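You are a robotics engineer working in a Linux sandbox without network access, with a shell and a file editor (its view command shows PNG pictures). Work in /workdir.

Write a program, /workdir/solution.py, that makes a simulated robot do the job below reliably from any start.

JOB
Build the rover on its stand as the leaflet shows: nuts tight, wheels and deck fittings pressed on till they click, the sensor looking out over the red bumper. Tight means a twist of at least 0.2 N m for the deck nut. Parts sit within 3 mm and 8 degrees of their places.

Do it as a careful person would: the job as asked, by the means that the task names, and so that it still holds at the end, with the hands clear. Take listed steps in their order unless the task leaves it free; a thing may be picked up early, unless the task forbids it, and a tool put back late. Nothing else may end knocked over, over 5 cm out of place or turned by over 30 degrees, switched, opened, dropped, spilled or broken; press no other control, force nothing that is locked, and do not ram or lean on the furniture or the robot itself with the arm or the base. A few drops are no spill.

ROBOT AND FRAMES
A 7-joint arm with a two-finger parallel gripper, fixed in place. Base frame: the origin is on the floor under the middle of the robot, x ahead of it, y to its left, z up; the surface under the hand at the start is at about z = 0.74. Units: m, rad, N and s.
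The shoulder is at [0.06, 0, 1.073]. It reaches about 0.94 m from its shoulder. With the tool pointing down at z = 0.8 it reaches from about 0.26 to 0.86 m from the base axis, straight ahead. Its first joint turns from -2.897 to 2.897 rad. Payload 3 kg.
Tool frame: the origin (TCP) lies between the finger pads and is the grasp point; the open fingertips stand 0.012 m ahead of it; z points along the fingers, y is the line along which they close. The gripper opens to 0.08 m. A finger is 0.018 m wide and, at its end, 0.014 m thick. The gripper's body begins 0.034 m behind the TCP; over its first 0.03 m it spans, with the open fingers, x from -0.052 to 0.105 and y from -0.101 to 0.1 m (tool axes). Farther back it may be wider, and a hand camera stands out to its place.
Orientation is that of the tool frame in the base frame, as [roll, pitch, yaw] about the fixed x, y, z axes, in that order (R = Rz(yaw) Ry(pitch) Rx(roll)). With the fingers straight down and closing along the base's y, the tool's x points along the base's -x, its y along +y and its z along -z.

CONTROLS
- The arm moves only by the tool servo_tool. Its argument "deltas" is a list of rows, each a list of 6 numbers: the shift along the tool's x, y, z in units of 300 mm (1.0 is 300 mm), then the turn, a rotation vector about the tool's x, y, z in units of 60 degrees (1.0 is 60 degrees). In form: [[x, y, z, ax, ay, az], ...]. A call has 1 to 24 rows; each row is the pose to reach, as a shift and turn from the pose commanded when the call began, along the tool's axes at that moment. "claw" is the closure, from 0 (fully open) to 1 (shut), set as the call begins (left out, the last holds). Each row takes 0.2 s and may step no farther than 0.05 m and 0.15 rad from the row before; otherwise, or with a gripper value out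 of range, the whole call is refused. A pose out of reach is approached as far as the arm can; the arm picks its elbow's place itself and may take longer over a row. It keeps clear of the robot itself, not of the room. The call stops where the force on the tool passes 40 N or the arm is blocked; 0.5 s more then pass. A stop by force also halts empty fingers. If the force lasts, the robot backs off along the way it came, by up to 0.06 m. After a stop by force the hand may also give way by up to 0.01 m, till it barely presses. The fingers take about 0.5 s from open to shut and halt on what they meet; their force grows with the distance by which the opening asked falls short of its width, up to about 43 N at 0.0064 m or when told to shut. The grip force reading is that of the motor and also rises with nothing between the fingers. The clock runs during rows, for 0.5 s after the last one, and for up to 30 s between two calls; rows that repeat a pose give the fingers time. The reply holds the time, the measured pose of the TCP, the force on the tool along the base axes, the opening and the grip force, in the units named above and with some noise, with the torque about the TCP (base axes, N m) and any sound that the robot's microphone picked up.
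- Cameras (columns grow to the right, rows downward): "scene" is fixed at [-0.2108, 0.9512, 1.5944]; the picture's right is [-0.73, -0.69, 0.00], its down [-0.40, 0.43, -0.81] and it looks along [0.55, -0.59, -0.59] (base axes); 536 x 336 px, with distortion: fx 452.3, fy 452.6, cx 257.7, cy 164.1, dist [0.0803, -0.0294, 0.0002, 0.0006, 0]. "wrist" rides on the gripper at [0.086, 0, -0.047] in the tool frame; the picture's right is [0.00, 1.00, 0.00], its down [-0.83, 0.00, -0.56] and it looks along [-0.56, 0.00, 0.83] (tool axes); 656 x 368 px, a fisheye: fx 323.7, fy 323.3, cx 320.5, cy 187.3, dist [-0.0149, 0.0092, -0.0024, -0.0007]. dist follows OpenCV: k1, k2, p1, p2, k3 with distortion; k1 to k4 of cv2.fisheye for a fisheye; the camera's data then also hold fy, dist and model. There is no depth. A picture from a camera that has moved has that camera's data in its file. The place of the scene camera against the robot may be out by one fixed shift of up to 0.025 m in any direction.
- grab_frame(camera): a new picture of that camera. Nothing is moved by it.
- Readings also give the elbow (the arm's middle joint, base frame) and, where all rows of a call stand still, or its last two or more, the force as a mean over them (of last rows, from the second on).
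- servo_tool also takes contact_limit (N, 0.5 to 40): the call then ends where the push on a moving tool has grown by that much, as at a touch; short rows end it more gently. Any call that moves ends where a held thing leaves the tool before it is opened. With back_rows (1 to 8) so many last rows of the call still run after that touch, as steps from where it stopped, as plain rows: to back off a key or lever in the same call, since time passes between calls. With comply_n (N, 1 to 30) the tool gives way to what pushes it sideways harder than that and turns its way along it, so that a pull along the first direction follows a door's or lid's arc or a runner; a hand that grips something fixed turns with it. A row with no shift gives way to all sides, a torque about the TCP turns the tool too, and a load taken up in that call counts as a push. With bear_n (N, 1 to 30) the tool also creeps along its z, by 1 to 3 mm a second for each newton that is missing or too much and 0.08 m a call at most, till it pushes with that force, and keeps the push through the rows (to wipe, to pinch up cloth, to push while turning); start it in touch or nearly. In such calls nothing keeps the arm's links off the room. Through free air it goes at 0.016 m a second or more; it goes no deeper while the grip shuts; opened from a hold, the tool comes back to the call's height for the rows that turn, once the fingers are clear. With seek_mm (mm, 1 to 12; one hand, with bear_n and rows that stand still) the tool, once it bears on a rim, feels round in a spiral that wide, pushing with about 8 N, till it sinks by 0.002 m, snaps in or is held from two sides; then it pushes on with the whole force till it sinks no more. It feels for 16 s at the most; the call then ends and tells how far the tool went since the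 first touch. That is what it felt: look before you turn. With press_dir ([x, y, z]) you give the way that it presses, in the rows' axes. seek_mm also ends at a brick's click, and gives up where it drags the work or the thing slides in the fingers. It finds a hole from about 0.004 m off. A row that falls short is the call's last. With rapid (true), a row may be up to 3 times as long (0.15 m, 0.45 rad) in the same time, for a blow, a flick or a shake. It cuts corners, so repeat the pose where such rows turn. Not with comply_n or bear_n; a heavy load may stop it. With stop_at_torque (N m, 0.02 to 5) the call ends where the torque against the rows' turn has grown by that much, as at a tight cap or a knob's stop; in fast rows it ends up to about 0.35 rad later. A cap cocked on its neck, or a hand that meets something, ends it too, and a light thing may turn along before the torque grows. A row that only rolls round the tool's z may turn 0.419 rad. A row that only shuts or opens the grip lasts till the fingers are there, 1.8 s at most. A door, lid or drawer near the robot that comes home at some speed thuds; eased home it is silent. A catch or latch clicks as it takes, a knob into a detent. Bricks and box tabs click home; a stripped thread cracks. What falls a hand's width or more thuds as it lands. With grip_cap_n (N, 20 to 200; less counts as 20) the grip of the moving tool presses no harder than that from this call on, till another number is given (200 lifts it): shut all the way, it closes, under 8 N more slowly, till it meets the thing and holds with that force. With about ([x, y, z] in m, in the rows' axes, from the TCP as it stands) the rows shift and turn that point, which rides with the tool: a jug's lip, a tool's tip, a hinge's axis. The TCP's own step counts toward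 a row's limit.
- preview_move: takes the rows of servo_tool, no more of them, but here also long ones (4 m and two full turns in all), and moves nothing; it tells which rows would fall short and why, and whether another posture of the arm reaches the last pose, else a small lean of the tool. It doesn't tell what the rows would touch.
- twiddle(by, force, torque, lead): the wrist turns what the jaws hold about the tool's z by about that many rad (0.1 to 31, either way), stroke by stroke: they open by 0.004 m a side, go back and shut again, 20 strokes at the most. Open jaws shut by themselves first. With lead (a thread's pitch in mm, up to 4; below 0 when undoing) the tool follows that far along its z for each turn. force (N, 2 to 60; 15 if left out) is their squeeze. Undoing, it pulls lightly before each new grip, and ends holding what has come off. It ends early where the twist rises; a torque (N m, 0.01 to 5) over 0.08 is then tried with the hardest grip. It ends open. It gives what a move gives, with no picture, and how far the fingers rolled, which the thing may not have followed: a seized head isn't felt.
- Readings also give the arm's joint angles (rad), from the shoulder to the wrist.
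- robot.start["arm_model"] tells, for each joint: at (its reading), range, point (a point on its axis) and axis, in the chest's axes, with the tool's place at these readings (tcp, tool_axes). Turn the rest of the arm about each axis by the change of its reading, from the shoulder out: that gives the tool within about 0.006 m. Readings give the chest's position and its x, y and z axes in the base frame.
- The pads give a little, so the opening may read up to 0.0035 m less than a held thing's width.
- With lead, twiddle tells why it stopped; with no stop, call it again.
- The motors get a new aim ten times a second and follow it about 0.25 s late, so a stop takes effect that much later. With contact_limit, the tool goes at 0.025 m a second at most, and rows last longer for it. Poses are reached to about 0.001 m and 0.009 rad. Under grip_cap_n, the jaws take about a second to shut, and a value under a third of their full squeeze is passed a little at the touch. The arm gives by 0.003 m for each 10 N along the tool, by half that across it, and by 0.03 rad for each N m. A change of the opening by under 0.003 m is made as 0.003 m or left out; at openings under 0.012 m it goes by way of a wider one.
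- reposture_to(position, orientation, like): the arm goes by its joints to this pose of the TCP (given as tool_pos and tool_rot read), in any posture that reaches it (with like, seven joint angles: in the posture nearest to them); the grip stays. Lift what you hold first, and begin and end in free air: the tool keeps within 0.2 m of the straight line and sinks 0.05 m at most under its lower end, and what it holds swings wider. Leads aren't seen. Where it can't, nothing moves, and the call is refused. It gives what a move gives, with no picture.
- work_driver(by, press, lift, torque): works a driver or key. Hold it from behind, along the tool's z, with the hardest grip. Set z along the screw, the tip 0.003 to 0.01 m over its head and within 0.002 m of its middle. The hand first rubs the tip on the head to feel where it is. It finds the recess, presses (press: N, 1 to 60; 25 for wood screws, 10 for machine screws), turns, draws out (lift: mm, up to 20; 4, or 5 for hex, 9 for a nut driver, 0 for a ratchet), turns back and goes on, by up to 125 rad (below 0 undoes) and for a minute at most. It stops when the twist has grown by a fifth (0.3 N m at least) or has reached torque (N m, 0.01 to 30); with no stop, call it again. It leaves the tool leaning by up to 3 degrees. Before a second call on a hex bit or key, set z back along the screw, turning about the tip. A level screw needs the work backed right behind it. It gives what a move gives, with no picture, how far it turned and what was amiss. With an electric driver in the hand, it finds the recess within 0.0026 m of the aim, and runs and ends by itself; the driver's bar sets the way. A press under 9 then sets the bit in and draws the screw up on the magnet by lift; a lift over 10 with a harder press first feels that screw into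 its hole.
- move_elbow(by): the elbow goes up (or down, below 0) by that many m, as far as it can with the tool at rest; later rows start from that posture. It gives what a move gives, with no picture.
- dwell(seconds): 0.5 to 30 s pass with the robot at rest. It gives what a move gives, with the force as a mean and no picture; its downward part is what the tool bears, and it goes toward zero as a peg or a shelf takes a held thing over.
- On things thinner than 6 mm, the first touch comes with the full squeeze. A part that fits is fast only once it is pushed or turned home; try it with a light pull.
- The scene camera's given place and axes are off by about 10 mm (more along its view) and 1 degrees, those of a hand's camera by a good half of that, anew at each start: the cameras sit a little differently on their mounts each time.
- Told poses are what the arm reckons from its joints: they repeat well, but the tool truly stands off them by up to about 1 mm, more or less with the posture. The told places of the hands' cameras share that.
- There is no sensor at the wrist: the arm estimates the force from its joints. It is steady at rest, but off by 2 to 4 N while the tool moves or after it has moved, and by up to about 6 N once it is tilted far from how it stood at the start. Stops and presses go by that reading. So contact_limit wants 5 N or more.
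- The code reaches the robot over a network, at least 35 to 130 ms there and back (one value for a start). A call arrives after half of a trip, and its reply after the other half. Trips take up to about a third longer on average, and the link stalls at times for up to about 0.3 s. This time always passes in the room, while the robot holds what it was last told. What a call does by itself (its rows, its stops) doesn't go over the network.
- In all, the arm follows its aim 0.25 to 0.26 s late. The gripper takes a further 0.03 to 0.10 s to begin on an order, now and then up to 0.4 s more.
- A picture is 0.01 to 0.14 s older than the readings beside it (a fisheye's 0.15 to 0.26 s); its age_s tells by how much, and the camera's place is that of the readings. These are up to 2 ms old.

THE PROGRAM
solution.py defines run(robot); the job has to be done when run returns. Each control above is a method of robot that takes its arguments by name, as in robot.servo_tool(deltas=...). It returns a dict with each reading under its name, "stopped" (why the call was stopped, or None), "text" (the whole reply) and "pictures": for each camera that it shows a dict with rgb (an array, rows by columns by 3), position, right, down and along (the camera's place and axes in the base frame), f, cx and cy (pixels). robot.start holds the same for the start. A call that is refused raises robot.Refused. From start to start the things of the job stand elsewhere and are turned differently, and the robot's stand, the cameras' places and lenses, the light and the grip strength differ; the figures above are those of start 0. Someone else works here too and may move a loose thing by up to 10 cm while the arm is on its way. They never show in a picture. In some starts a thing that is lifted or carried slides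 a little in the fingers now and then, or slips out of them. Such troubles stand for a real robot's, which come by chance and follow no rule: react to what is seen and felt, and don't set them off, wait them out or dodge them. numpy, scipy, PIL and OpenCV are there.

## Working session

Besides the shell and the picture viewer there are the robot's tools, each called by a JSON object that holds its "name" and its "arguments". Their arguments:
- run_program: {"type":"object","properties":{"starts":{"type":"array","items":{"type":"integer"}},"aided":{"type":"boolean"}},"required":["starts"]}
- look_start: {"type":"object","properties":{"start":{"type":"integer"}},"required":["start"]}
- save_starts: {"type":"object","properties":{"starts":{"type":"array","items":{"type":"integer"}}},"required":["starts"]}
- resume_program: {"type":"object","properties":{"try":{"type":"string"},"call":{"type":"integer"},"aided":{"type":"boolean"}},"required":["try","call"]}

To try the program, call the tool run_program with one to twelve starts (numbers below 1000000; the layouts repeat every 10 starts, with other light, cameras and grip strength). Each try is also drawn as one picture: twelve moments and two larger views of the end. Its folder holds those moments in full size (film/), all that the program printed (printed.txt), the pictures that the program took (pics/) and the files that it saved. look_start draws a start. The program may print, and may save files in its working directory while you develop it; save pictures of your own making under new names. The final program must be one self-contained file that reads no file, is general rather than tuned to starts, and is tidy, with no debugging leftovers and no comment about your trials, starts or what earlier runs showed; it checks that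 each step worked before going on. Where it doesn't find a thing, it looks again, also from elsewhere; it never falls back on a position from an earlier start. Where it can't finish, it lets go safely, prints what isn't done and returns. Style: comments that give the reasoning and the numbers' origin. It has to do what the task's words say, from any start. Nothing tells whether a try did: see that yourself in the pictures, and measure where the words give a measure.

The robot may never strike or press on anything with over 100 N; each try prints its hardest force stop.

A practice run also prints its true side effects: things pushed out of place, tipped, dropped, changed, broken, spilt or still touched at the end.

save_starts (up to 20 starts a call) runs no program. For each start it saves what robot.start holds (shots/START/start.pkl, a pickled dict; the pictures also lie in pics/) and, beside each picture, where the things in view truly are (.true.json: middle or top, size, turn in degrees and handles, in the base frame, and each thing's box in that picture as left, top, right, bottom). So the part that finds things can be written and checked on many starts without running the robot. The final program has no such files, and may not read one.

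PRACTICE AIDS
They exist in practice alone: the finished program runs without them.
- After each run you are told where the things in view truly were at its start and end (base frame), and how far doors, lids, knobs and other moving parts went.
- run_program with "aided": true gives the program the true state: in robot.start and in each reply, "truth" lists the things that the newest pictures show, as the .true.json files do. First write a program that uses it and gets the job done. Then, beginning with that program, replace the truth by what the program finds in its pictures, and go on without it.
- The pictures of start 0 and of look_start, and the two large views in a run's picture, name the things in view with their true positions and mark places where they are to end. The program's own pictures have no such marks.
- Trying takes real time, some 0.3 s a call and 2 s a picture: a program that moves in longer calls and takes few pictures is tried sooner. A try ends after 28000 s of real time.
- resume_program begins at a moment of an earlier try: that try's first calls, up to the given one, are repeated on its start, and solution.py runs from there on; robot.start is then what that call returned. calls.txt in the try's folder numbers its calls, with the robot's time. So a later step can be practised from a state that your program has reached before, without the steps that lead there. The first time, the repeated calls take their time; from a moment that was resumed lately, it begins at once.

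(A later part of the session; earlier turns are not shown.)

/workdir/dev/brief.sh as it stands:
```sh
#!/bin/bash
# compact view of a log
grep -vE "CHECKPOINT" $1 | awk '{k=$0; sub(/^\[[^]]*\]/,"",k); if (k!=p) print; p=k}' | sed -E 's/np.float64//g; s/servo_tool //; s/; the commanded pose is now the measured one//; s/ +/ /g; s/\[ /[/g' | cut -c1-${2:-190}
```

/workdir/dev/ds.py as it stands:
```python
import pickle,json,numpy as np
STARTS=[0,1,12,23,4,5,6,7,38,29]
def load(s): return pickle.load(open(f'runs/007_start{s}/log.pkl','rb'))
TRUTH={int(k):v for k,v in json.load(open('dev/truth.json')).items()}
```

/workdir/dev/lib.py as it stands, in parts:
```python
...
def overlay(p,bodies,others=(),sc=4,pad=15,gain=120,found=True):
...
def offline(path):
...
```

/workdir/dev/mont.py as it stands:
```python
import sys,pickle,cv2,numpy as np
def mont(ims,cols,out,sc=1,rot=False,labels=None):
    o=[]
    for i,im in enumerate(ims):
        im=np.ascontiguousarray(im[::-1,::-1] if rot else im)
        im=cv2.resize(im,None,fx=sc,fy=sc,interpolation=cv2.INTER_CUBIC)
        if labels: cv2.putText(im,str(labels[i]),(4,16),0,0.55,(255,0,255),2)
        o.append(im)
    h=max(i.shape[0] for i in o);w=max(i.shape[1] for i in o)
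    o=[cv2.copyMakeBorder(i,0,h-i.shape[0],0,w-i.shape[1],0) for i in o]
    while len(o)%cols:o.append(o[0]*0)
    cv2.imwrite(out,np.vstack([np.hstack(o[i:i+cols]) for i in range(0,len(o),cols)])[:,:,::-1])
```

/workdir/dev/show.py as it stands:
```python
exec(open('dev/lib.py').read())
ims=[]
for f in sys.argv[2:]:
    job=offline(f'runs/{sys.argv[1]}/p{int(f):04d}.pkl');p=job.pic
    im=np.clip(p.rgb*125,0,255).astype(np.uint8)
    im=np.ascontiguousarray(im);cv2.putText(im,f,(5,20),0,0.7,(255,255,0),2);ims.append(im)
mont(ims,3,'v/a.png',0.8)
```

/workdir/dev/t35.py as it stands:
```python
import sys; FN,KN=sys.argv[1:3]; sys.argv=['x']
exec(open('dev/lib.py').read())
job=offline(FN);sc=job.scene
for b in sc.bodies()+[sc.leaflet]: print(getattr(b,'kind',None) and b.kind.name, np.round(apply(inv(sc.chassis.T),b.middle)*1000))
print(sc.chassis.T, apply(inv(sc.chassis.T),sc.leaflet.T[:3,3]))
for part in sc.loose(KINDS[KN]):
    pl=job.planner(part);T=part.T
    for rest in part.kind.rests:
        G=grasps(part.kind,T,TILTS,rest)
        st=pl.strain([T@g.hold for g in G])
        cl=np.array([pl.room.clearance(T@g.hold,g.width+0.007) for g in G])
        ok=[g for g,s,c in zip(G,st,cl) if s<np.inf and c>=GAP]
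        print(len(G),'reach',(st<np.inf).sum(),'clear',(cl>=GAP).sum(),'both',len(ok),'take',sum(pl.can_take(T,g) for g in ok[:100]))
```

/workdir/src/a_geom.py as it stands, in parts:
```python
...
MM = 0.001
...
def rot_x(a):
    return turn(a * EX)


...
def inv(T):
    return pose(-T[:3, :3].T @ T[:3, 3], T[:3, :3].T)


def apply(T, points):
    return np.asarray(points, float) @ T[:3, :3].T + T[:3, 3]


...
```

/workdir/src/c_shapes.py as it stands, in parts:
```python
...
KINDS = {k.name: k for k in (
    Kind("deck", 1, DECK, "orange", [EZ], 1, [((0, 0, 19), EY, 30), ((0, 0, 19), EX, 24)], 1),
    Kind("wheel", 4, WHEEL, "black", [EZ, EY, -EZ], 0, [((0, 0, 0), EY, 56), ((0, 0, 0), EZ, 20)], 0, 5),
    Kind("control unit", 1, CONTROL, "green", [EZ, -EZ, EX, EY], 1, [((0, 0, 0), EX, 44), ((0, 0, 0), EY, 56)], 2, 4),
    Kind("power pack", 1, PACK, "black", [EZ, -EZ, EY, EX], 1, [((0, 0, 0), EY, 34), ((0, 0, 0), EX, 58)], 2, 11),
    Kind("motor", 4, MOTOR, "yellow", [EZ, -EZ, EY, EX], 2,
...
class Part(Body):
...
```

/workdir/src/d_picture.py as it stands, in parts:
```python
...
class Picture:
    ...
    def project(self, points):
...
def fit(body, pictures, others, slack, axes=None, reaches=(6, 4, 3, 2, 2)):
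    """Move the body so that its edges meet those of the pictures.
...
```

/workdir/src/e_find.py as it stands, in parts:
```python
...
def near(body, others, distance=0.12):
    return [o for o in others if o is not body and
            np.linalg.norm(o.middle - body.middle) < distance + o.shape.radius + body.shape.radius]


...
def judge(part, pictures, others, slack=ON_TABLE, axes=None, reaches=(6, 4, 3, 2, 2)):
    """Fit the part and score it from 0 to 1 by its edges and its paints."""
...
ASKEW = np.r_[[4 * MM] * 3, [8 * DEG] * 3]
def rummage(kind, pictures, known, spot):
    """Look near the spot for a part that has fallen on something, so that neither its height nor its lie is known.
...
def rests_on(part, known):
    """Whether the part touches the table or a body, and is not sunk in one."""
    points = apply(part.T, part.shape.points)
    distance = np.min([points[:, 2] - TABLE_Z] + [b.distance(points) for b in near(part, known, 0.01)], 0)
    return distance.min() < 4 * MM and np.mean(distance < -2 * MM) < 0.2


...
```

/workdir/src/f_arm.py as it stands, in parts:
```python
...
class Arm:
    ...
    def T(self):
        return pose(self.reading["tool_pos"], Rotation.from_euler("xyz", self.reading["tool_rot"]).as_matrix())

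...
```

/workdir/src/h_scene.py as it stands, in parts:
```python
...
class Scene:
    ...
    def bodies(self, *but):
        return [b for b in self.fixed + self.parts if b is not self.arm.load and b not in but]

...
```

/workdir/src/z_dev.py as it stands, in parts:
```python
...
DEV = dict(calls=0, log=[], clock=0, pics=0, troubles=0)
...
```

```bash
cd /workdir; bash dev/brief.sh runs/017_start123/log.txt 170 | grep -vE "short|deltas=|in hand|rover 0|twiddle|put |seated" | sed -E 's/truth (rover |drive )?//' | cut -c1-150 | awk 'NR>12' | head -150
```

```text
[24 t74 c43] close nut [0.6686 0.476 0.7475] 0.3306 [(0.47)]
[26 t77 c44] close spacer [0.4874 0.6084 0.7516] 0.2866 [(0.47)]
[27 t80 c59] MOVE power pack [0.4007 0.6556 0.7502] cost 2.5227 to [0.6074 0.3816 0.75 ] [0. 0. 1.]
[29 t96 c59] confirm power pack [0.69] 0.8898 [-0.06 -0.16 -0.06] [-0.02 0.01 0.02] power pack off [-0.2 -0.3 1.1] yaw 73.0 tilt 0
[31 t102 c59] gripped power pack 0.0574 0.058 [-0.24 -1.04 -0.94] [0.05 -0.05 0.27] [-1.4 0.5 1.2] lean 4.9814
[33 t106 c61] TROUBLE the part slipped out
[43 t120 c62] confirm motor [0.59, 0.41] 0.8214 [0.04 -0.12 -0.1 ] [0. -0.01 0.23] motor off [-1. -0.3 0.3] yaw 45.0 tilt 90
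[43 t120 c63] confirm motor [0.58, 0.44] 0.8176 [0.22 0.16 0.1 ] [-0.03 -0.02 0.08] motor off [-0.8 -0.5 0.4] yaw 42.0 tilt 90
[43 t120 c63] confirm motor [0.49, 0.36] 0.8268 [0. -0.02 -0.08] [-0.05 0.01 0.16] motor off [-1.2 -0.4 0.5] yaw -154.0 tilt 90
[43 t120 c63] confirm spacer [0.61] 0.8392 [-0.01 -0.21 0.03] [-0. 0. 0.8] spacer off [0.3 -0.2 0.6] yaw 75.0 tilt 0
[43 t120 c63] confirm spacer [0.2] 0.8769 [-0.06 -0.16 0.07] [-0. -0. -4.1] spacer off [-0.6 0.2 0.6] yaw 13.0 tilt 0
[43 t120 c64] gather power pack [(0.75)]
[43 t120 c72] MOVE power pack [0.408 0.6621 0.75 ] cost 2.6272 to [0.6075 0.3814 0.75 ] [0. 0. 1.]
[45 t134 c73] confirm power pack [0.73] 0.8912 [0.05 -0.19 0.02] [0.05 0.01 -0.08] power pack off [0. 0.3 1. ] yaw 70.0 tilt 0
[47 t140 c73] gripped power pack 0.0574 0.058 [0.02 -0.61 -0.39] [-0.23 0.05 -0.09] [0. -0.7 0.4] lean 5.0483
[55 t155 c74] FIT power pack [0.6075 0.3814 0.75 ] cost 1.537
[57 t158 c74] confirm power pack [0.8] 0.8917 [1.12 -0.04 -0.18] [0.01 -0.02 0.31] power pack off [-0.7 -0.5 0.8] yaw 90.0 tilt 0
[59 t164 c75] gripped power pack 0.0333 0.034 [-0.34 -1.08 0.42] [-0.05 -0.02 0.22] [0.3 0.2 0.3] lean 0.0202
[68 t178 c76] FIT motor [0.304 0.6087 0.7513] cost 4.0025
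[70 t182 c77] confirm motor [0.53, 0.4] 0.6538 [0.31 -0.19 -0.06] [-0.03 -0.01 -0.12] motor off [-0.7 -0.2 0.3] yaw 45.0 tilt 90
[72 t188 c77] gripped motor 0.0612 0.062 [-0.5 0.2 0.15] [0.06 -0.08 -0. ] [-0.5 0.6 0.2] lean 0.0403
[77 t200 c79] ## DROP motor at [-37. 25. 72.]
[77 t200 c79] TROUBLE the part slipped out
[87 t215 c81] confirm motor [0.54, 0.44] 0.838 [-0.32 -0.22 -0.03] [0.01 -0. -0.01] motor off [-1.1 -0.6 0.4] yaw 42.0 tilt 90
[87 t215 c81] confirm sensor [0.74] 0.9251 [0.1 0.11 0.18] [-0.05 0.01 0. ] motor off [71.9 -38.2 -61.7] yaw -116.0 tilt 74
[87 t215 c82] confirm spacer [0.03] 0.8211 [0.06 0.29 0.02] [-0. 0. -0.02] spacer off [-0.5 0.5 0.6] yaw 13.0 tilt 0
[87 t215 c83] gather motor []
[87 t215 c91] askew motor ((0.39815001926858357), (0.7339004166403639), array([0.4719, 0.5089, 0.8124]))
[94 t240 c98] askew close 0.4372 0.7762 [464.7 512.05 810.83] [4.78 -21.62 -114.11] motor off [-0.3 0. 0.2] yaw -116.0 tilt 74
[94 t240 c105] MOVE motor [0.4717 0.509 0.8132] cost 9.8452 to [0.572 0.5906 0.7515] [0. 0. 1.]
[96 t256 c106] confirm motor [0.58, 0.36] 0.8468 [-0.01 -0.01 -0.05] [0. 0.08 0.19] motor off [-0.3 0.1 0.2] yaw -116.0 tilt 74
[98 t262 c106] gripped motor 0.0612 0.062 [-0.33 0.66 -0.85] [-0.18 -0.13 0.12] [-0.2 1. 0.7] lean 40.4186
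[106 t275 c109] FIT motor [0.2165 0.6023 0.7516] cost 1.5793
[108 t281 c110] confirm motor [0.53, 0.49] 0.734 [-0.81 0.03 0.15] [0. 0.04 0.04] motor off [-0.8 -0.2 0.4] yaw -149.0 tilt 90
[110 t286 c110] gripped motor 0.018 0.019 [0.03 -0.1 0.15] [-0.3 0.08 0.19] [0.2 -0.6 1.5] lean 0.0447
[114 t293 c111] ## DROP motor at [-9. -88. 34.]
[114 t293 c111] TROUBLE the part slipped out
[124 t307 c113] confirm motor [0.56, 0.37] 0.7964 [-0.02 0.4 -0.07] [-0.03 -0.01 0.24] motor off [-0.9 -0.9 0.5] yaw 42.0 tilt 90
[124 t307 c113] confirm motor [0.53, 0.36] 0.8221 [0.19 0.28 0.01] [-0.04 0.01 0.12] motor off [-1.3 -0.7 0.5] yaw -154.0 tilt 90
[124 t307 c113] confirm beacon [0.73] 0.9108 [0.95 0.02 0.21] [-0.01 2.16 0. ] beacon light off [0.2 -0.9 0.3] yaw -124.0 tilt 90
[124 t307 c113] confirm nut [0.4] 0.7612 [-0.23 -0.16 0.08] [-0. 0. 0.83] deck nut off [-1.1 -0.5 0.6] yaw -157.0 tilt 0
[124 t307 c113] confirm spacer [0.56] 0.971 [-0.12 -0.12 0. ] [-0. -0. -0.01] motor off [77.4 0.4 0.6] yaw -65.0 tilt 90
[124 t307 c117] gather motor [(0.41), (0.37)]
[126 t316 c118] close motor [0.4098 0.6073 0.7515] 0.4078 [(0.42)]
[126 t316 c130] FIT motor [0.2747 0.6983 0.7515] cost 1.5834
[129 t334 c130] confirm motor [0.6, 0.43] 0.8028 [-0.32 -0.52 -0.04] [0. 0.02 0.06] motor off [-1.2 -0.1 0.4] yaw -154.0 tilt 90
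[131 t339 c130] gripped motor 0.018 0.019 [0.86 0.52 -0.13] [-0.08 -0.02 0.15] [0.6 -0.6 0.5] lean 0.1211
[135 t350 c133] SLID
[143 t360 c134] FIT motor [0.5761 0.5838 0.7515] cost 2.3049
[145 t363 c135] confirm motor [0.54, 0.41] 0.755 [1.15 0.48 -0.11] [-0. -0.05 -0.66] motor off [-0.7 -0.3 0.4] yaw -151.0 tilt 90
[147 t368 c135] gripped motor 0.018 0.019 [-0.34 1.09 -0.61] [0.38 -0.16 0.14] [-0.2 -0.1 -0.7] lean 0.0504
[156 t383 c139] MOVE motor [0.3291 0.5441 0.7515] cost 3.9806 to [0.2637 0.6431 0.7515] [0. 0. -1.]
[158 t388 c139] confirm motor [0.42, 0.36] 0.7145 [0.54 -0.38 -0.02] [-0.01 0. -0.83] motor off [-0.7 -0.2 0.5] yaw 42.0 tilt 90
[160 t394 c139] gripped motor 0.0615 0.062 [0.54 0.23 0.16] [0.09 0.09 -0.06] [0.3 -1.1 -0.4] lean 25.0072
[168 t407 c141] FIT motor [0.2675 0.6361 0.7515] cost 1.5697
[170 t412 c142] confirm motor [0.58, 0.34] 0.7215 [-1.41 0.09 0.09] [-0.01 0.02 0.51] motor off [-0.7 -0.7 0.4] yaw 30.0 tilt 90
[172 t417 c142] gripped motor 0.018 0.019 [0.13 -1. -0.19] [0.08 -0.1 -0.11] [0.2 -1.6 -0.2] lean 0.0198
[182 t437 c146] MOVE motor [0.3951 0.6008 0.7515] cost 5.1005 to [0.2714 0.6423 0.7515] [0. 0. -1.]
[184 t443 c147] confirm motor [0.25, 0.38] 0.9005 [-0.03 0.07 0.07] [-179.99 0.05 0.01] motor off [-0.5 -0.5 0.4] yaw -65.0 tilt 90
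[185 t445 c152] MOVE motor [0.4095 0.6075 0.7514] cost 5.0957 to [0.2072 0.6414 0.7515] [0. 0. 1.]
[187 t452 c153] confirm motor [0.43, 0.21] 0.9617 [-0.01 -0.07 -0.04] [0. -0. 0.16] motor off [-0.5 -0.5 0.4] yaw -65.0 tilt 90
[189 t457 c153] gripped motor 0.0186 0.019 [0.23 -0.75 0.89] [0.07 0.02 0.19] [0.9 -1.3 1. ] lean 30.0021
[197 t471 c155] MOVE motor [0.2141 0.6455 0.7515] cost 7.5122 to [0.2884 0.6355 0.7499] [0. 1. 0.]
[199 t476 c156] confirm motor [0.33, 0.35] 0.7364 [0.38 -1.33 0.1 ] [0.01 0. -0.1 ] motor off [-0.9 -0.5 0.6] yaw -60.0 tilt 90
[201 t482 c156] gripped motor 0.0612 0.062 [0.54 0.23 -0.26] [0.07 0.27 -0.19] [0.8 -1.4 -1. ] lean 34.9889
[203 t488 c157] TROUBLE the part slipped out
[213 t504 c159] confirm beacon [0.8] 0.9233 [-0.59 -0.03 -0.19] [-0.01 -2.62 -0. ] beacon light off [-0.6 -0.1 0.3] yaw -124.0 tilt 90
[213 t504 c159] confirm nut [0.39] 0.7458 [0.22 0.26 -0.04] [-0. 0. 0.89] deck nut off [-0.9 -0.3 0.6] yaw -157.0 tilt 0
[213 t504 c160] gather motor [(0.51)]
[213 t504 c166] MOVE motor [0.296 0.6284 0.7578] cost 2.9625 to [0.2137 0.6455 0.7499] [0. 1. 0.]
[216 t519 c166] confirm motor [0.34, 0.34] 0.6478 [-0.06 0.06 0.34] [0. -0.88 -0.03] motor off [-0.3 0.5 0.9] yaw -98.0 tilt 0
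[218 t525 c166] gripped motor 0.0612 0.062 [0.07 0.35 0.12] [-0.14 -0.02 0.02] [0. -0.9 -0.1] lean 5.0009
[226 t536 c169] MOVE motor [0.2137 0.6456 0.7579] cost 6.613 to [0.296 0.6353 0.7515] [0. 0. -1.]
[228 t540 c169] confirm motor [0.45, 0.43] 0.7279 [-1.27 0.18 0.06] [-0.01 -0.34 -0.03] motor off [-0.4 -0.1 1.1] yaw -90.0 tilt 0
[230 t546 c169] gripped motor 0.0612 0.062 [-0.25 0.69 0.5 ] [-0.07 -0.12 0.26] [0. -1.1 0.2] lean 35.0067
[238 t560 c172] FIT motor [0.288 0.6355 0.7515] cost 1.3905
[240 t565 c172] confirm motor [0.59, 0.36] 0.7478 [-0.61 -0.14 0.14] [0.01 0.08 -0.31] motor off [-0.9 0. 0.4] yaw -90.0 tilt 90
[242 t570 c172] gripped motor 0.018 0.019 [-0.36 -0.49 -0.05] [0.08 0.04 0.09] [0.7 -0.7 -0.1] lean 0.0772
[251 t589 c178] FIT spacer [0.4874 0.6084 0.7516] cost 2.4602
[253 t593 c179] confirm spacer [0.64] 0.8328 [-0.63 -0.44 0. ] [-0. 0. -2.76] spacer off [-1.2 -0.1 0.6] yaw 13.0 tilt 0
[255 t599 c179] gripped spacer 0.0139 0.0148 [-0.71 -1.2 0.82] [0.32 0. 0.17] [0.5 -1.9 1.6] lean 0.0039
[259 t609 c183] ## DROP spacer at [-104. -3. 45.]
[259 t609 c183] TROUBLE the part slipped out
[269 t626 c185] confirm sensor [0.68] 0.9308 [-0.05 0.13 -0.11] [0.49 -0.01 -0.05] motor off [76.8 -43.2 -53.6] yaw -135.0 tilt 90
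[269 t626 c185] confirm spacer [0.58] 0.8199 [-0.06 0.09 0.04] [-0. 0. -0.05] spacer off [0.2 -0.1 0.6] yaw 75.0 tilt 0
[269 t626 c207] gather spacer [(0.33), (0.24), (0.2), (0.18), (0.17), (0.17), (0.15)]
[271 t654 c208] close spacer [0.2284 0.7881 0.7478] 0.3277 [(0.13)]
[273 t658 c208] close spacer [0.2544 0.3514 0.7479] 0.2407 []
[275 t661 c209] close spacer [0.269 0.5397 0.7478] 0.1998 []
[275 t661 c213] askew spacer ((0.34787732717011105), (0.5500902564919721), array([0.5077, 0.7797, 0.7662]))
[281 t674 c219] askew close 0.2951 0.4061 [585.33 700.74 762.16] [-58.8 -26.67 -128.54] spacer off [118.3 -43.3 11.2] yaw 75.0 tilt 0
[281 t674 c224] MOVE spacer [0.4672 0.7439 0.7516] cost 2.7208 to [0.2133 0.6242 0.7515] [0. 0. 1.]
[283 t687 c225] confirm spacer [0.49] 0.7264 [0.35 0.23 0.02] [0. 0. 1.15] spacer off [0.6 0.1 0.6] yaw 75.0 tilt 0
[285 t692 c225] gripped spacer 0.0142 0.0148 [-0.01 0.2 -0.68] [0.11 0.08 0.16] [0.6 -1.5 -0.7] lean 25.0014
[293 t706 c228] FIT spacer [0.2134 0.6242 0.7515] cost 0.75
[295 t711 c229] confirm spacer [0.69] 0.8703 [-0.9 0.26 0.01] [0. 0. 11.53] spacer off [-0.5 0.5 0.5] yaw 80.0 tilt 0
[297 t716 c229] gripped spacer 0.0139 0.0148 [0.23 0.11 0.53] [-0.02 -0.28 -0.07] [0.5 -1.1 -0.2] lean 0.0039
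[306 t733 c233] BAFFLED [(array([-255., 1., -32.]), array([0.7696, 0.0583, 0.6359]))]
[306 t733 c233] TROUBLE there is no way to take a spacer
[313 t747 c234] confirm spacer [0.16] 0.2222 [-1.12 -0.09 1.37] [-1.98 -0.15 -1.64] spacer off [91.5 135.9 11.2] yaw -41.0 tilt 0
[313 t747 c242] gather spacer []
[313 t747 c246] askew spacer ((0.22711721867448767), (0.32495108379249726), array([0.5046, 0.7756, 0.7688]))
[319 t766 c250] askew close 0.2645 0.373 [598.08 690.14 760.36] [-69.82 -8.99 -128.21] spacer off [103. 124.1 9.4] yaw -41.0 tilt 0
[319 t766 c252] BAFFLED [(array([-257., 17., -34.]), array([0.8006, -0.1665, 0.5757]))]
[319 t766 c252] TROUBLE there is no way to take a spacer
[326 t784 c253] confirm spacer [0.42] 0.6034 [-0.82 -2.71 0.38] [-4.11 0.86 -2.95] spacer off [102.2 126.8 9.5] yaw -41.0 tilt 0
[326 t784 c255] BAFFLED [(array([-258., 15., -34.]), array([0.791 , -0.2071, 0.5757]))]
[326 t784 c255] TROUBLE there is no way to take a spacer
[333 t798 c256] confirm spacer [0.37] 0.5379 [-0.04 0.44 0.21] [-0.76 0.2 -0.55] spacer off [102.6 126.5 9.4] yaw -41.0 tilt 0
[333 t798 c257] BAFFLED [(array([-258., 14., -34.]), array([0.789 , -0.2146, 0.5757]))]
[333 t798 c257] STUCK there is no way to take a spacer
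[333 t798 c257] FIT deck [0.4726 0.3316 0.7504] cost 0.0644
[335 t805 c258] confirm deck [0.87] 0.9457 [-0. -0.17 -0. ] [0.04 -0.13 -0.06] deck off [-0.2 -0.3 0.4] yaw -139.0 tilt 0
[337 t809 c258] gripped deck 0.0296 0.03 [-0.31 -0.15 -0.22] [-0.24 -0.1 0.08] [1. -1.4 0.2] lean 0.149
[341 t820 c264] ## DROP deck at [49. 131. 86.]
[341 t820 c264] TROUBLE the part slipped out
[351 t836 c265] confirm sensor [0.76] 0.9045 [0.19 -0.42 0.06] [-0.7 -0. 0.1] motor off [76.7 -42.3 -53.8] yaw -135.0 tilt 90
[351 t836 c266] gather deck [(0.89)]
[351 t836 c267] FIT deck [0.4496 0.367 0.7501] cost 1.0061
[353 t844 c267] confirm deck [0.8] 0.8644 [-0.16 -0.15 0.31] [-0.09 -0.11 0.03] deck off [-0.3 0.1 0.4] yaw -85.0 tilt 0
[355 t847 c268] gripped deck 0.0235 0.024 [0.65 0.26 -0.08] [0.05 0.26 -0.32] [0.6 -0.5 -0.1] lean 0.1105
[364 t867 c275] FIT nut [0.669 0.4758 0.7475] cost 1.316
[366 t870 c275] confirm nut [0.49] 0.7237 [0.09 0.22 0. ] [-0. -0. -1.86] deck nut off [-0.9 0. 0.5] yaw -112.0 tilt 0
[368 t876 c275] gripped nut 0.0246 0.0255 [0.04 -0.29 0.22] [0.09 -0.12 -0.23] [-0.2 -1. 0.1] lean 0.001
[391 t1072 c278] FIT wheel [0.7176 0.3421 0.7733] cost 0.7458
[393 t1076 c279] confirm wheel [0.54, 0.42] 0.7425 [0.54 -0.22 0.1 ] [0.14 0.35 -0. ] wheel off [0. -0.6 0. ] yaw 52.0 tilt 90
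[395 t1082 c279] gripped wheel 0.0551 0.056 [-0.28 -0.07 0.15] [-0.21 0.19 0.22] [1. -1.8 1.7] lean 0.1356
[399 t1089 c279] ## DROP wheel at [-64. 114. 16.]
[399 t1089 c279] TROUBLE the part slipped out
[409 t1106 c280] confirm sensor [0.79] 0.9046 [0.16 0.51 0.29] [0.3 0.01 -0.01] wheel off [50.2 -35.2 1. ] yaw -15.0 tilt 0
[409 t1106 c283] gather wheel [(0.46)]
[409 t1106 c287] FIT wheel [0.6565 0.2632 0.7733] cost 0.7619
[412 t1120 c288] confirm wheel [0.56, 0.42] 0.7548 [-0. -0.19 0.18] [0.11 -0.35 0. ] wheel off [-0.4 -0.9 0.1] yaw 52.0 tilt 90
[414 t1125 c288] gripped wheel 0.0548 0.056 [-0.52 0.07 -0.4 ] [0.03 0.22 0.26] [-0.4 -1.3 1.6] lean 0.1068
[418 t1133 c288] ## DROP wheel at [-58. 105. 16.]
[418 t1133 c288] TROUBLE the part slipped out
[428 t1149 c289] confirm sensor [0.23] 0.6376 [0.17 -0.38 -0.11] [-0.25 0.03 0.02] wheel off [24. -12.4 -37.2] yaw 36.0 tilt 89
[428 t1149 c290] confirm wheel [0.06, 0.02] 0.6998 [-0.34 -0.05 -0.15] [0. -0.01 -0.95] wheel off [-0.5 -0.3 0.6] yaw -16.0 tilt 0
[428 t1149 c297] gather wheel []
[428 t1149 c317] gather sensor [(0.37), (0.35), (0.31), (0.25), (0.22), (0.22), (0.22), (0.18), (0.15), (0.14), (0.12)]
[430 t1180 c317] close sensor [0.4319 0.1544 0.7514] 0.3664 []
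[433 t1188 c318] close sensor [-0.0571 0.7271 0.7513] 0.3465 []
[436 t1195 c319] close sensor [0.4991 0.1655 0.7514] 0.3053 []
[436 t1195 c323] askew wheel ((0.6906627549699824), (0.9088817850831558), array([0.5197, 0.483 , 0.7882]))
[443 t1213 c329] askew close 0.6478 0.8717 [519.69 483.12 788.43] [15.09 92.76 -58.96] wheel off [-0.2 -0. 0.4] yaw 36.0 tilt 89
[443 t1213 c333] askew sensor ((0.07644747459255095), (0.193255340789795), array([0.651 , 0.6388, 0.7714]))
[450 t1238 c342] gather sensor [(0.79), (0.14)]
[450 t1238 c348] FIT wheel [0.1178 0.7142 0.7735] cost 0.6477
[453 t1261 c349] confirm wheel [0.59, 0.39] 0.8064 [-0.4 -0.32 -0.06] [-0.15 -1.04 -0. ] wheel off [-1. 0.5 0.2] yaw 69.0 tilt 90
[455 t1266 c349] gripped wheel 0.0551 0.056 [0.6 -0.05 1.06] [0.04 -0.37 0.14] [0.8 -1.4 -0.9] lean 0.1462
```

```bash
cd /workdir; bash dev/brief.sh runs/017_start123/log.txt 170 | grep -vE "short|deltas=|in hand|rover 0|twiddle|put |seated" | sed -E 's/truth (rover |drive )?//' | cut -c1-150 | awk 'NR>162' | grep -vE "confirm (wheel|sensor|beacon)" | head -70
```

```text
[466 t1285 c352] FIT wheel [0.5198 0.483 0.7884] cost 0.8317
[470 t1295 c352] gripped wheel 0.0548 0.056 [-0.21 0.09 -0.4 ] [-0.04 -0.14 0.37] [-0.5 -0.8 -0.1] lean 1.5719
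[481 t1316 c357] MOVE wheel [0.1531 0.8078 0.7735] cost 1.9813 to [0.2341 0.6444 0.7683] [0.2588 0.9659 0. ]
[485 t1327 c357] gripped wheel 0.0197 0.02 [0.17 0.35 -0.02] [0.08 0.1 0.14] [0.3 0.3 0.2] lean 14.9996
[493 t1339 c359] FIT wheel [0.2339 0.6444 0.7683] cost 0.7167
[496 t1346 c361] FIT wheel [0.2326 0.6494 0.7683] cost 0.7167
[500 t1354 c361] gripped wheel 0.0551 0.056 [-0.15 0.71 0.53] [-0.32 0.16 -0.24] [-0.5 -0.6 0.3] lean 0.0489
[511 t1371 c373] MOVE sensor [0.544 0.4706 0.7514] cost 3.0224 to [0.5342 0.3702 0.7405] [0. 0. 1.]
[515 t1391 c373] gripped sensor 0.0455 0.046 [-0.61 0.13 0.22] [-0.12 0.19 0.38] [0.7 0.9 -1.5] lean 45.0214
[524 t1409 c399] MOVE wheel [0.4935 0.5057 0.7506] cost 6.6629 to [0.4266 0.3281 0.7683] [0.5 -0.866 0. ]
[529 t1448 c400] gripped wheel 0.0554 0.056 [0.09 0.17 0.46] [-0.05 -0.07 -0.33] [1.5 0.6 -0.1] lean 44.994
[538 t1465 c402] FIT wheel [0.4268 0.328 0.7683] cost 0.7262
[542 t1475 c403] gripped wheel 0.0554 0.056 [0.31 0.59 0.15] [-0.02 0.07 0.18] [1. 0.1 -0.9] lean 0.0695
[553 t1494 c405] FIT control unit [0.6824 0.1732 0.7516] cost 1.658
[555 t1498 c405] confirm control unit [0.64] 0.8139 [0.42 -0.19 -0.11] [0.03 0.02 -0.05] beacon light off [132.2 -45.4 3.5] yaw 172.0 tilt 90
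[557 t1504 c405] gripped control unit 0.0557 0.056 [-0.23 -1.1 0.06] [-0. -0.13 -0.1 ] [1.5 -0.6 0.8] lean 0.0378
[561 t1513 c406] ## DROP control unit at [-16. 85. 63.]
[561 t1513 c406] TROUBLE the part slipped out
[571 t1528 c408] gather control unit [(0.73)]
[571 t1528 c411] MOVE control unit [0.4829 0.424 0.7624] cost 7.4884 to [0.271 0.6407 0.7623] [1. 0. 0.]
[574 t1538 c411] confirm control unit [0.53] 0.6325 [-0.15 0.43 0.2 ] [-0.19 0.05 -0.02] wheel off [73.6 -7.6 -42.8] yaw -136.0 tilt 91
[576 t1544 c411] gripped control unit 0.0215 0.0568 [0.12 0.54 -0.3 ] [0.11 -0.09 -0.06] [1.4 -0.8 1.2] lean 10.0523
[578 t1546 c411] TROUBLE the control unit is not squarely in the fingers
[585 t1560 c412] confirm control unit [0.0] 0.0812 [0.01 0.8 -1.41] [-2.16 0. -0. ] control unit off [-17. 15.4 0.2] yaw -37.0 tilt 90
[585 t1560 c412] gather control unit [(0.73)]
[585 t1560 c418] MOVE sensor [0.5319 0.3695 0.7634] cost 4.6076 to [0.5577 0.3131 0.7405] [0. 0. 1.]
[590 t1580 c419] gripped sensor 0.047 0.0476 [-0.6 0.07 0.09] [0.08 -0.15 0.44] [0.5 -0.2 0.4] lean 0.0404
[598 t1591 c421] MOVE control unit [0.5004 0.4101 0.7624] cost 10.1445 to [0.5812 0.4399 0.7623] [1. 0. 0.]
[600 t1596 c421] confirm control unit [0.64] 0.921 [0.19 -0.39 0.2 ] [0.02 -0.04 -0.03] control unit off [-0.4 -0.3 0.6] yaw -37.0 tilt 90
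[602 t1601 c421] gripped control unit 0.0217 0.0568 [0.58 0.28 -0.29] [0.08 0.04 0.02] [-0.9 0.6 -0.2] lean 35.0514
[604 t1604 c421] TROUBLE the control unit is not squarely in the fingers
[611 t1616 c423] confirm control unit [0.0] 0.0959 [0.01 -0.79 0.27] [-1.85 -0. -0. ] control unit off [1.1 -21. 0.6] yaw -90.0 tilt 90
[611 t1616 c423] gather control unit [(0.76)]
[611 t1616 c489] BAFFLED [(array([-5., 129., -32.]), array([1. , 0. , 0.0001]))]
[611 t1616 c489] TROUBLE there is no way to take a control unit
[618 t1659 c490] confirm control unit [0.7] 0.836 [-0.06 -0.03 -0.29] [0.12 0.02 -0.03] control unit off [-0.3 0.2 0.1] yaw -90.0 tilt 90
[618 t1659 c570] BAFFLED [(array([-2., 127., -32.]), array([1. , 0.0005, 0.0005]))]
[618 t1659 c570] TROUBLE there is no way to take a control unit
[625 t1702 c572] confirm control unit [0.72] 0.8665 [0.07 0.07 0.03] [-0.1 0.01 -0.02] control unit off [-0.3 0.3 0.2] yaw -90.0 tilt 90
[625 t1702 c689] BAFFLED [(array([9., 121., -32.]), array([1. , 0.0008, 0.0007]))]
[625 t1702 c689] TROUBLE there is no way to take a control unit
[632 t1745 c690] confirm control unit [0.72] 0.8608 [0.05 -0.06 0.08] [0.04 0.01 -0.01] control unit off [-0.4 0.2 0.2] yaw -90.0 tilt 90
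[632 t1745 c799] BAFFLED [(array([9., 121., -32.]), array([1. , 0.001 , 0.0009]))]
[632 t1745 c799] STUCK there is no way to take a control unit
[632 t1745 c1306] BAFFLED [(array([127., 318., -46.]), array([-0. , 1. , 0.0001])), (array([101., -105., -46.]), array([0. , 1. , 0.0005]))]
[632 t1745 c1306] STUCK there is no way to take a beacon
[632 t1745 c1333] BAFFLED [(array([59., 245., -31.]), array([-0.0016, -0.0004, 1. ]))]
[632 t1745 c1333] STUCK there is no way to take a sensor
[634 t1778 c1333] end; pictures 148
```

```bash
cd /workdir; bash dev/brief.sh runs/017_start129/log.txt 170 | grep -vE "short|deltas=|in hand|rover 0|twiddle|put |seated|gripped" | sed -E 's/truth (rover |drive )?//' | cut -c1-140 | grep -E "DROP|TROUBLE|BAFF|STUCK|askew close|confirm (nut|spacer) \[0\.[0-2]" | head -70
```

```text
[45 t123 c50] ## DROP power pack at [-53. -26. 92.]
[45 t123 c50] TROUBLE the part slipped out
[66 t170 c68] askew close 0.698 0.8665 [490.81 495.33 809.83] [0.04 0.1 -103.98] power pack off [-1.2 1.3 0.8] yaw 166.0 tilt 0
[72 t196 c81] askew close 0.4436 0.7221 [612.79 550.34 747.61] [101.91 148.13 0.46] deck nut off [-1.2 0.3 0.6] yaw 143.0 tilt 0
[121 t307 c98] ## DROP motor at [-40. -48. 49.]
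[121 t307 c98] TROUBLE the part slipped out
[138 t342 c113] askew close 0.2592 0.5522 [476.82 503.1 806.62] [-65.9 160.2 -17.54] motor off [-4.5 4.8 -9.2] yaw -134.0 tilt 22
[152 t384 c127] askew close 0.2493 0.566 [476.96 502.65 806.5 ] [-65.63 159.91 -16.98] motor off [-4.4 4.3 -9.3] yaw -134.0 tilt 22
[185 t462 c149] askew close 0.2328 0.5375 [476.78 502.94 806.97] [-66.02 159.99 -17.87] motor off [-4.6 4.6 -8.9] yaw -134.0 tilt 22
[215 t538 c170] askew close 0.2461 0.6198 [476.58 502.64 807.48] [-62.25 148.74 -42.9 ] motor off [-4.1 3.5 -10.8] yaw -134.0 tilt 22
[236 t591 c182] ## DROP motor at [47. -80. 47.]
[236 t591 c182] TROUBLE the part slipped out
[253 t627 c197] askew close 0.2407 0.5392 [476.85 502.66 806.86] [-66.15 159.74 -17.87] motor off [-4.5 4.3 -9. ] yaw -134.0 tilt 22
[267 t669 c210] askew close 0.2449 0.5271 [477.04 502.63 806.37] [-65.91 158.96 -17.4 ] motor off [-4.3 4.3 -9.5] yaw -134.0 tilt 22
[298 t748 c229] askew close 0.254 0.543 [476.41 502.78 806.73] [-66.74 160.6 -15.72] motor off [-5. 4.4 -8.9] yaw -134.0 tilt 22
[328 t818 c245] askew close 0.2419 0.5596 [476.85 503.13 806.69] [-65.75 159.45 -17.03] motor off [-4.5 4.8 -9.1] yaw -134.0 tilt 22
[347 t866 c254] TROUBLE the part slipped out
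[366 t907 c268] askew close 0.2608 0.6112 [476.65 502.74 807.48] [-62.02 147.39 -45.96] motor off [-3.9 3.5 -11.1] yaw -134.0 tilt 22
[380 t948 c280] askew close 0.2572 0.6486 [476.44 502.5 807.4 ] [-62.75 148.23 -44.33] motor off [-4.2 3.3 -11. ] yaw -134.0 tilt 22
[411 t1022 c298] askew close 0.2391 0.5358 [476.57 502.86 806.88] [-68.19 160.54 -14.3 ] motor off [-5. 4.4 -8.6] yaw -134.0 tilt 22
[441 t1093 c316] askew close 0.2566 0.6331 [476.71 502.75 807.11] [-62.54 148.71 -43.04] motor off [-4. 3.6 -11.2] yaw -134.0 tilt 22
[521 t1281 c355] askew close 0.2605 0.5901 [475.16 504.25 807.04] [-67.2 160.49 -14.54] motor off [-4.3 3.9 -8.5] yaw -134.0 tilt 21
[551 t1353 c375] askew close 0.4153 0.7851 [475.22 504.24 807.15] [-33.68 78.66 -113.89] motor off [3.4 -3.6 -14.3] yaw -134.0 tilt 21
[551 t1353 c377] BAFFLED [(array([-39., -37., 5.]), array([0.0024, -0.9356, 0.3531]))]
[551 t1353 c377] TROUBLE there is no way to take a motor
[558 t1374 c379] confirm nut [0.24] 0.5961 [-0.08 -0.16 -0.01] [0. 0.02 -3.55] deck nut off [-1.3 0.1 0.6] yaw 143.0 tilt 0
[567 t1395 c389] askew close 0.4354 0.7123 [612.81 550.47 747.97] [-179.01 9.92 -1.19] deck nut off [-1.2 0.5 1. ] yaw 143.0 tilt 0
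[567 t1395 c396] BAFFLED [(array([-39., -35., 5.]), array([0.002 , -0.9357, 0.3529]))]
[567 t1395 c396] TROUBLE there is no way to take a motor
[574 t1420 c398] confirm nut [0.28] 0.609 [0.09 0.35 -0.01] [0.04 -0.04 -2.95] deck nut off [-1.1 0.1 1. ] yaw 143.0 tilt 0
[582 t1442 c408] askew close 0.4337 0.7002 [612.77 550.79 747.24] [-129.37 123.85 3.01] deck nut off [-1.2 0.8 0.2] yaw 143.0 tilt 0
[582 t1442 c415] BAFFLED [(array([-39., -35., 5.]), array([0.0013, -0.9355, 0.3533]))]
[582 t1442 c415] TROUBLE there is no way to take a motor
[589 t1466 c417] confirm nut [0.24] 0.5681 [0.05 -0.39 -0.03] [-0.15 0.05 -4.2 ] deck nut off [-0.8 0.8 0.3] yaw 143.0 tilt 0
[598 t1488 c427] askew close 0.4182 0.6859 [613.07 550.52 747.81] [109.09 142.37 2.92] deck nut off [-0.9 0.5 0.8] yaw 143.0 tilt 0
[598 t1488 c434] BAFFLED [(array([-39., -35., 6.]), array([0.0009, -0.9356, 0.3531]))]
[598 t1488 c434] STUCK there is no way to take a motor
[607 t1517 c437] ## DROP spacer at [65. -41. 66.]
[607 t1517 c437] TROUBLE the part slipped out
[631 t1568 c452] askew close 0.3496 0.8536 [400.29 429.71 828.09] [-1.7 -0.6 -137.93] spacer off [-1.8 0.6 1.1] yaw 117.0 tilt 0
[633 t1580 c458] confirm spacer [0.14] 0.9311 [0.32 -0.05 0.05] [0.14 -0.02 5.35] spacer off [-2.1 0.5 1.2] yaw 117.0 tilt 0
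[644 t1598 c474] BAFFLED [(array([115., -27., -43.]), array([-0.0001, -0. , 1. ]))]
[644 t1598 c474] TROUBLE there is no way to take a spacer
[651 t1623 c491] BAFFLED [(array([115., -26., -42.]), array([-0.0001, -0.0001, 1. ]))]
[651 t1623 c491] TROUBLE there is no way to take a spacer
[658 t1652 c508] BAFFLED [(array([115., -26., -42.]), array([-0.0001, -0.0001, 1. ]))]
[658 t1652 c508] TROUBLE there is no way to take a spacer
[665 t1681 c530] BAFFLED [(array([115., -26., -42.]), array([-0.0001, -0.0001, 1. ]))]
[665 t1681 c530] STUCK there is no way to take a spacer
[674 t1725 c537] ## DROP deck at [-45. 104. 90.]
[674 t1725 c537] TROUBLE the part slipped out
[754 t2070 c561] ## DROP wheel at [-34. 137. 15.]
[754 t2070 c561] TROUBLE the part slipped out
[773 t2108 c567] ## DROP wheel at [57. -103. 16.]
[773 t2108 c567] TROUBLE the part slipped out
[790 t2144 c579] askew close 0.2271 0.8725 [474.63 508.92 803.12] [10.12 -23. -135.23] motor off [5.9 -5.5 -9.2] yaw -136.0 tilt 30
[840 t2249 c595] ## DROP control unit at [75. 116. 52.]
[840 t2249 c595] TROUBLE the part slipped out
[850 t2264 c595] confirm spacer [0.28] 0.7709 [-0.21 0.45 -0. ] [0. 0. -0.01] spacer off [-1.2 0.7 1. ] yaw 111.0 tilt 0
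[910 t2393 c618] ## DROP beacon at [41. 138. 21.]
[910 t2393 c618] TROUBLE the part slipped out
[925 t2424 c625] TROUBLE the beacon did not come along
[953 t2490 c644] TROUBLE the part slipped out
[978 t2541 c654] TROUBLE the beacon is not where it was
[1071 t2738 c681] ## DROP sensor at [79. -72. 111.]
[1071 t2738 c681] TROUBLE the part slipped out
[1081 t2752 c682] confirm spacer [0.07] 0.1549 [0.58 4.28 -0. ] [-0. 0. 0.02] spacer off [-10.5 19. 5. ] yaw 35.0 tilt 90
```

```bash
cd /workdir; export OMP_NUM_THREADS=1; ls runs/017_start129/ | grep -E "^s06[3-6]|^p01[23]|^p05[45]" | tr '\n' ' '; timeout 250 python3 dev/t35.py runs/017_start129/s0645.pkl spacer; python3 dev/show.py 017_start129 134 136 138
```

```text
p0127.pkl p0129.pkl p0131.pkl p0133.pkl p0135.pkl p0138.pkl p0541.pkl p0544.pkl p0546.pkl p0548.pkl p0551.pkl p0554.pkl p0556.pkl p0558.pkl s0644.pkl s0645.pkl s0652.pkl s0659.pkl chassis [ 0.  0. 15.]
None [  0.   1. -32.]
None [ 56. 283. -49.]
None [153. 306. -49.]
None [-128. -338.  -49.]
None [ -30. -318.  -49.]
deck [-66. 199. -44.]
wheel [ 56. 283. -21.]
wheel [153. 306. -21.]
wheel [-128. -338.  -21.]
wheel [ -30. -318.  -21.]
control unit [153. 146. -43.]
motor [39. 48. 11.]
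beacon [-33. 388. -46.]
beacon [-41. 342. -46.]
sensor [ -16. -202.  -43.]
spacer [115. -27. -43.]
nut [115. 385. -47.]
power pack [ 0. -0. 10.]
motor [-39.  48.  11.]
motor [ 39. -48.  11.]
motor [-39. -40.  20.]
nut [-167.   30.  -47.]
spacer [52.  0. 11.]
None [-311.    7.   80.]
[[-0.691  0.723  0.     0.476]
 [-0.723 -0.691 -0.     0.45 ]
 [ 0.    -0.     1.     0.794]
 [ 0.     0.     0.     1.   ]] [-0.232  0.004 -0.054]
1824 reach 1478 clear 247 both 56 take 56
144 reach 75 clear 45 both 3 take 3Traceback (most recent call last):
  File "/workdir/dev/show.py", line 4, in <module>
    job=offline(f'runs/{sys.argv[1]}/p{int(f):04d}.pkl');p=job.pic
  File "<string>", line 21, in offline
FileNotFoundError: [Errno 2] No such file or directory: 'runs/017_start129/p0134.pkl'
```

```bash
cd /workdir; export OMP_NUM_THREADS=1; cat > dev/t42.py <<'E'
import sys; A=sys.argv[1:]; sys.argv=['x']
exec(open('dev/lib.py').read())
ims=[]
for fn in A[2:]:
    job=offline(f'runs/{A[0]}/p{int(fn):04d}.pkl');sc=job.scene;p=job.pic
    spot=apply(sc.chassis.T,np.array(eval(A[1]))*MM); u=p.project(spot).astype(int)
    im=np.clip(p.rgb*120,0,255).astype(np.uint8); im=cv2.copyMakeBorder(im,90,90,90,90,0)[u[1]:u[1]+180,u[0]:u[0]+180]
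    ims.append(cv2.resize(im,None,fx=3,fy=3,interpolation=cv2.INTER_CUBIC))
    print([ (np.round(apply(inv(sc.chassis.T),t['centre'])*1000),t['yaw'],t['tilt'],t.get('size')) for t in DEV['truth'] if np.linalg.norm(t['centre']-spot)<0.03])
mont(ims,3,'v/a.png',1)
E
python3 dev/t42.py 017_start129 "[-39,-40,15]" 127 129 131 133 135 138
```

```text
[(array([-38., -37.,  20.]), -134.0, 22, [0.062, 0.022, 0.035])]
[(array([-38., -37.,  20.]), -134.0, 22, [0.062, 0.022, 0.035])]
[(array([-38., -37.,  20.]), -134.0, 22, [0.062, 0.022, 0.035])]
[(array([-39., -39.,  20.]), -134.0, 22, [0.062, 0.022, 0.035])]
[(array([-39., -39.,  20.]), -134.0, 22, [0.062, 0.022, 0.035])]
[(array([-39., -39.,  20.]), -134.0, 22, [0.062, 0.022, 0.035])]
```

View /workdir/v/a.png

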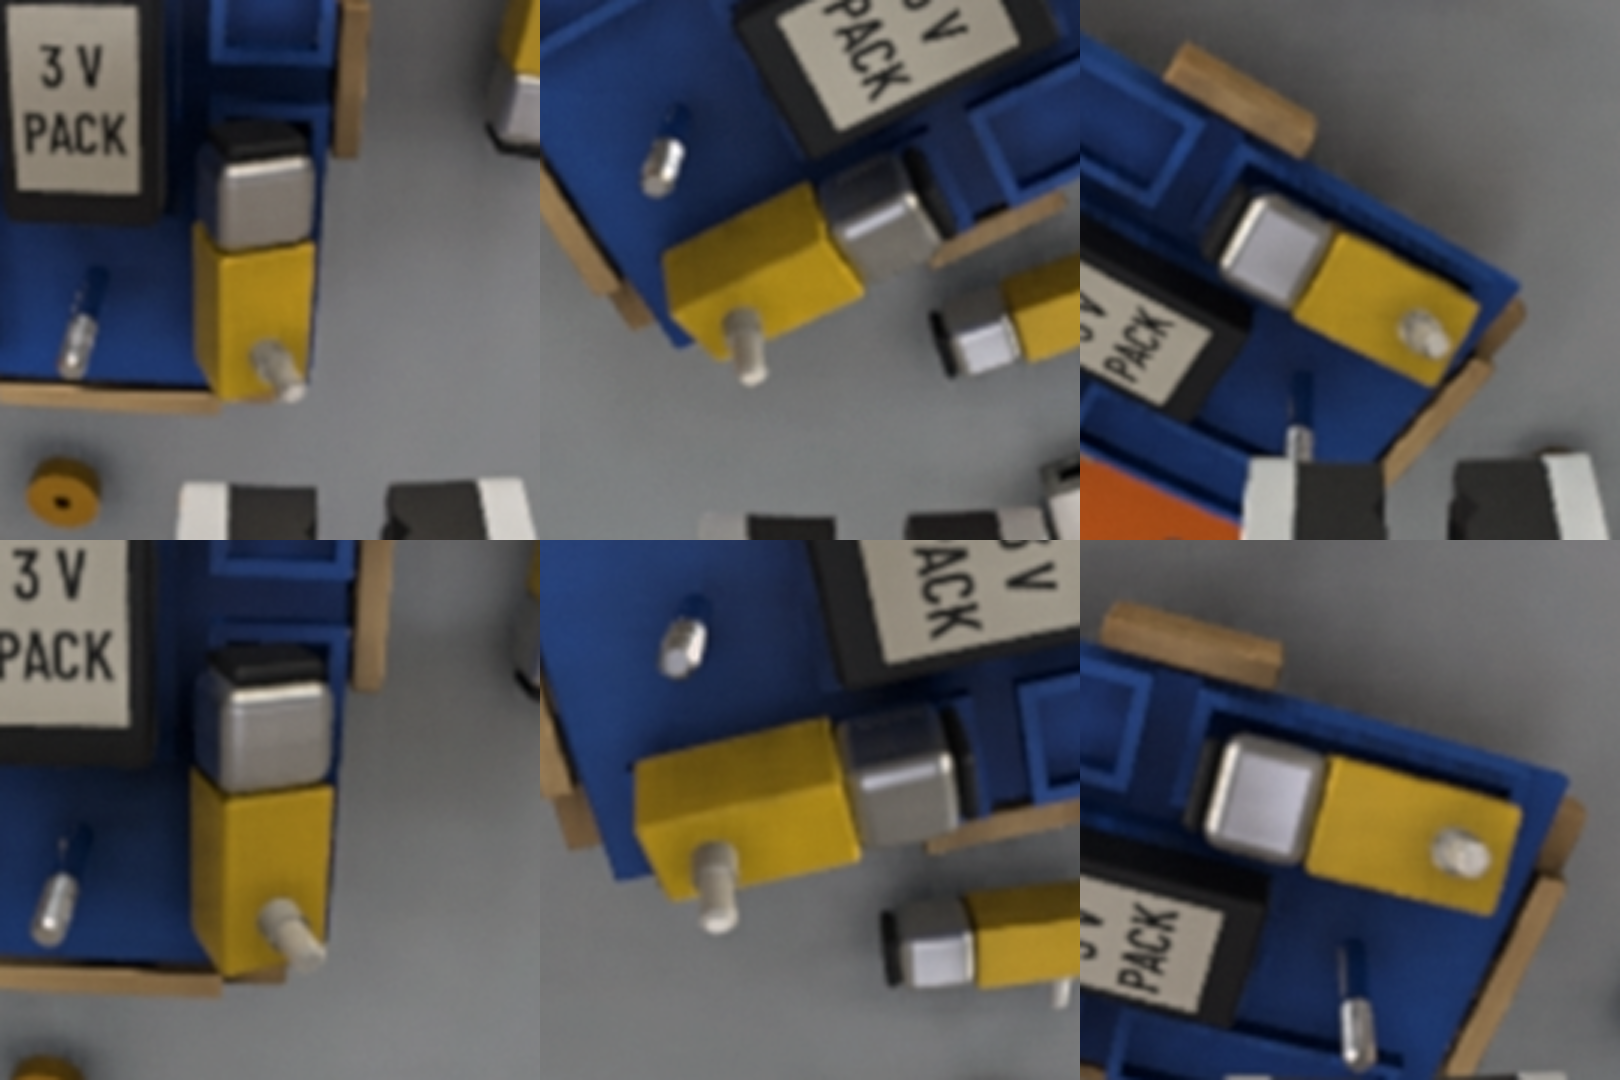

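```bash
cd /workdir; export OMP_NUM_THREADS=1; cat dev/t36.py; cat > dev/t43.py <<'E'
import sys; A=sys.argv[1:]; sys.argv=['x']
exec(open('dev/lib.py').read())
jobs=[offline(f'runs/017_start129/p{n:04d}.pkl') for n in (133,135,138)]
job=jobs[-1];sc=job.scene;pics=[j.pic for j in jobs];kind=KINDS['motor'];known=sc.bodies()+[sc.leaflet]
spot=apply(sc.chassis.T,[-0.039,-0.04,0.015])
best=rummage(kind,pics,known,spot)
print(best.score,best.share,apply(inv(sc.chassis.T),best.middle)/MM,best.T[2,:3])
ims=[]
for k in range(4):
    p=Part(kind,best.T@rot_x(k*np.pi/2)); judge(p,pics,known,ASKEW,reaches=(9,6,4,3,2,2))
    sh,w=fit(p,pics,near(p,known),ASKEW,reaches=(3,2,2))
    print(k,p.score,p.share,w,apply(inv(sc.chassis.T),p.middle)/MM,p.T[2,:3],rests_on(p,known))
    ims+=[overlay(q,[p],known,3) for q in pics]
mont(ims,6,'v/a.png',1)
E
python3 dev/t43.py
```

```text
import sys; sys.argv=['x']
exec(open('dev/lib.py').read())
fs=[f for f in sorted(glob.glob('runs/015_start100/p*.pkl')) if 443<=int(f[-8:-4])<=574]
J=[offline(f) for f in fs];job=J[-1];sc=job.scene
P=[j.pic for j in J]
c=sc.chassis.middle
for f,p in zip(fs,P): print(f[-8:-4],np.round(apply(inv(sc.chassis.T),p.eye)*1000),bool(p.inside(p.project(c))),end='; ')
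print()
views=seeing(sc.chassis,P,40)
pick=[]
for p in views:
    if all(np.linalg.norm(p.eye-q.eye)>0.1 for q in pick): pick.append(p)
pick=pick[:3];print([np.round(apply(inv(sc.chassis.T),p.eye)*1000) for p in pick])
mont([np.clip(p.rgb*120,0,255).astype(np.uint8) for p in pick],2,'v/a.png')
for part in list(sc.parts):
    if part.kind.name in('deck',):continue
    known=[b for b in sc.bodies() if b is not part]+[sc.leaflet]
    t=time.time();r=rummage(part.kind,pick,known,c)
    print(part.kind.name,part.fitted,np.round(apply(inv(sc.chassis.T),part.middle)*1000),'->',r and (round(r.score,2),round(r.share,2),np.round((r.middle-part.middle)*1000,1),round(min(gap(r.T,part.T@S)[1] for S in part.kind.alike)/DEG)),round(time.time()-t,1))
for k in KINDS.values():
    r=rummage(k,pick,sc.bodies()+[sc.leaflet],c);print('none missing',k.name,r and (round(r.score,2),round(r.share,2),np.round(apply(inv(sc.chassis.T),r.middle)*1000)))
0.2591828706574213 0.5522308427710806 [-39.464 -45.316  10.376] [-0.018 -0.224 -0.974]
0 0.2540773289841589 0.542494108598912 332.02656302569744 [-39.413 -45.343  10.484] [-0.018 -0.221 -0.975] True
1 0.4261323299372917 0.822390626058258 307.41991793717455 [-39.211 -34.254   5.859] [-0.002 -0.915  0.403] True
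2 0.15331109137197005 0.49834058685871346 359.4126593436588 [-39.199 -29.662  14.405] [-0.006  0.196  0.981] True
3 0.40507426305227706 0.7818888993072857 359.72604713167965 [-39.115 -40.483  20.32 ] [-0.009  0.924 -0.382] True
```

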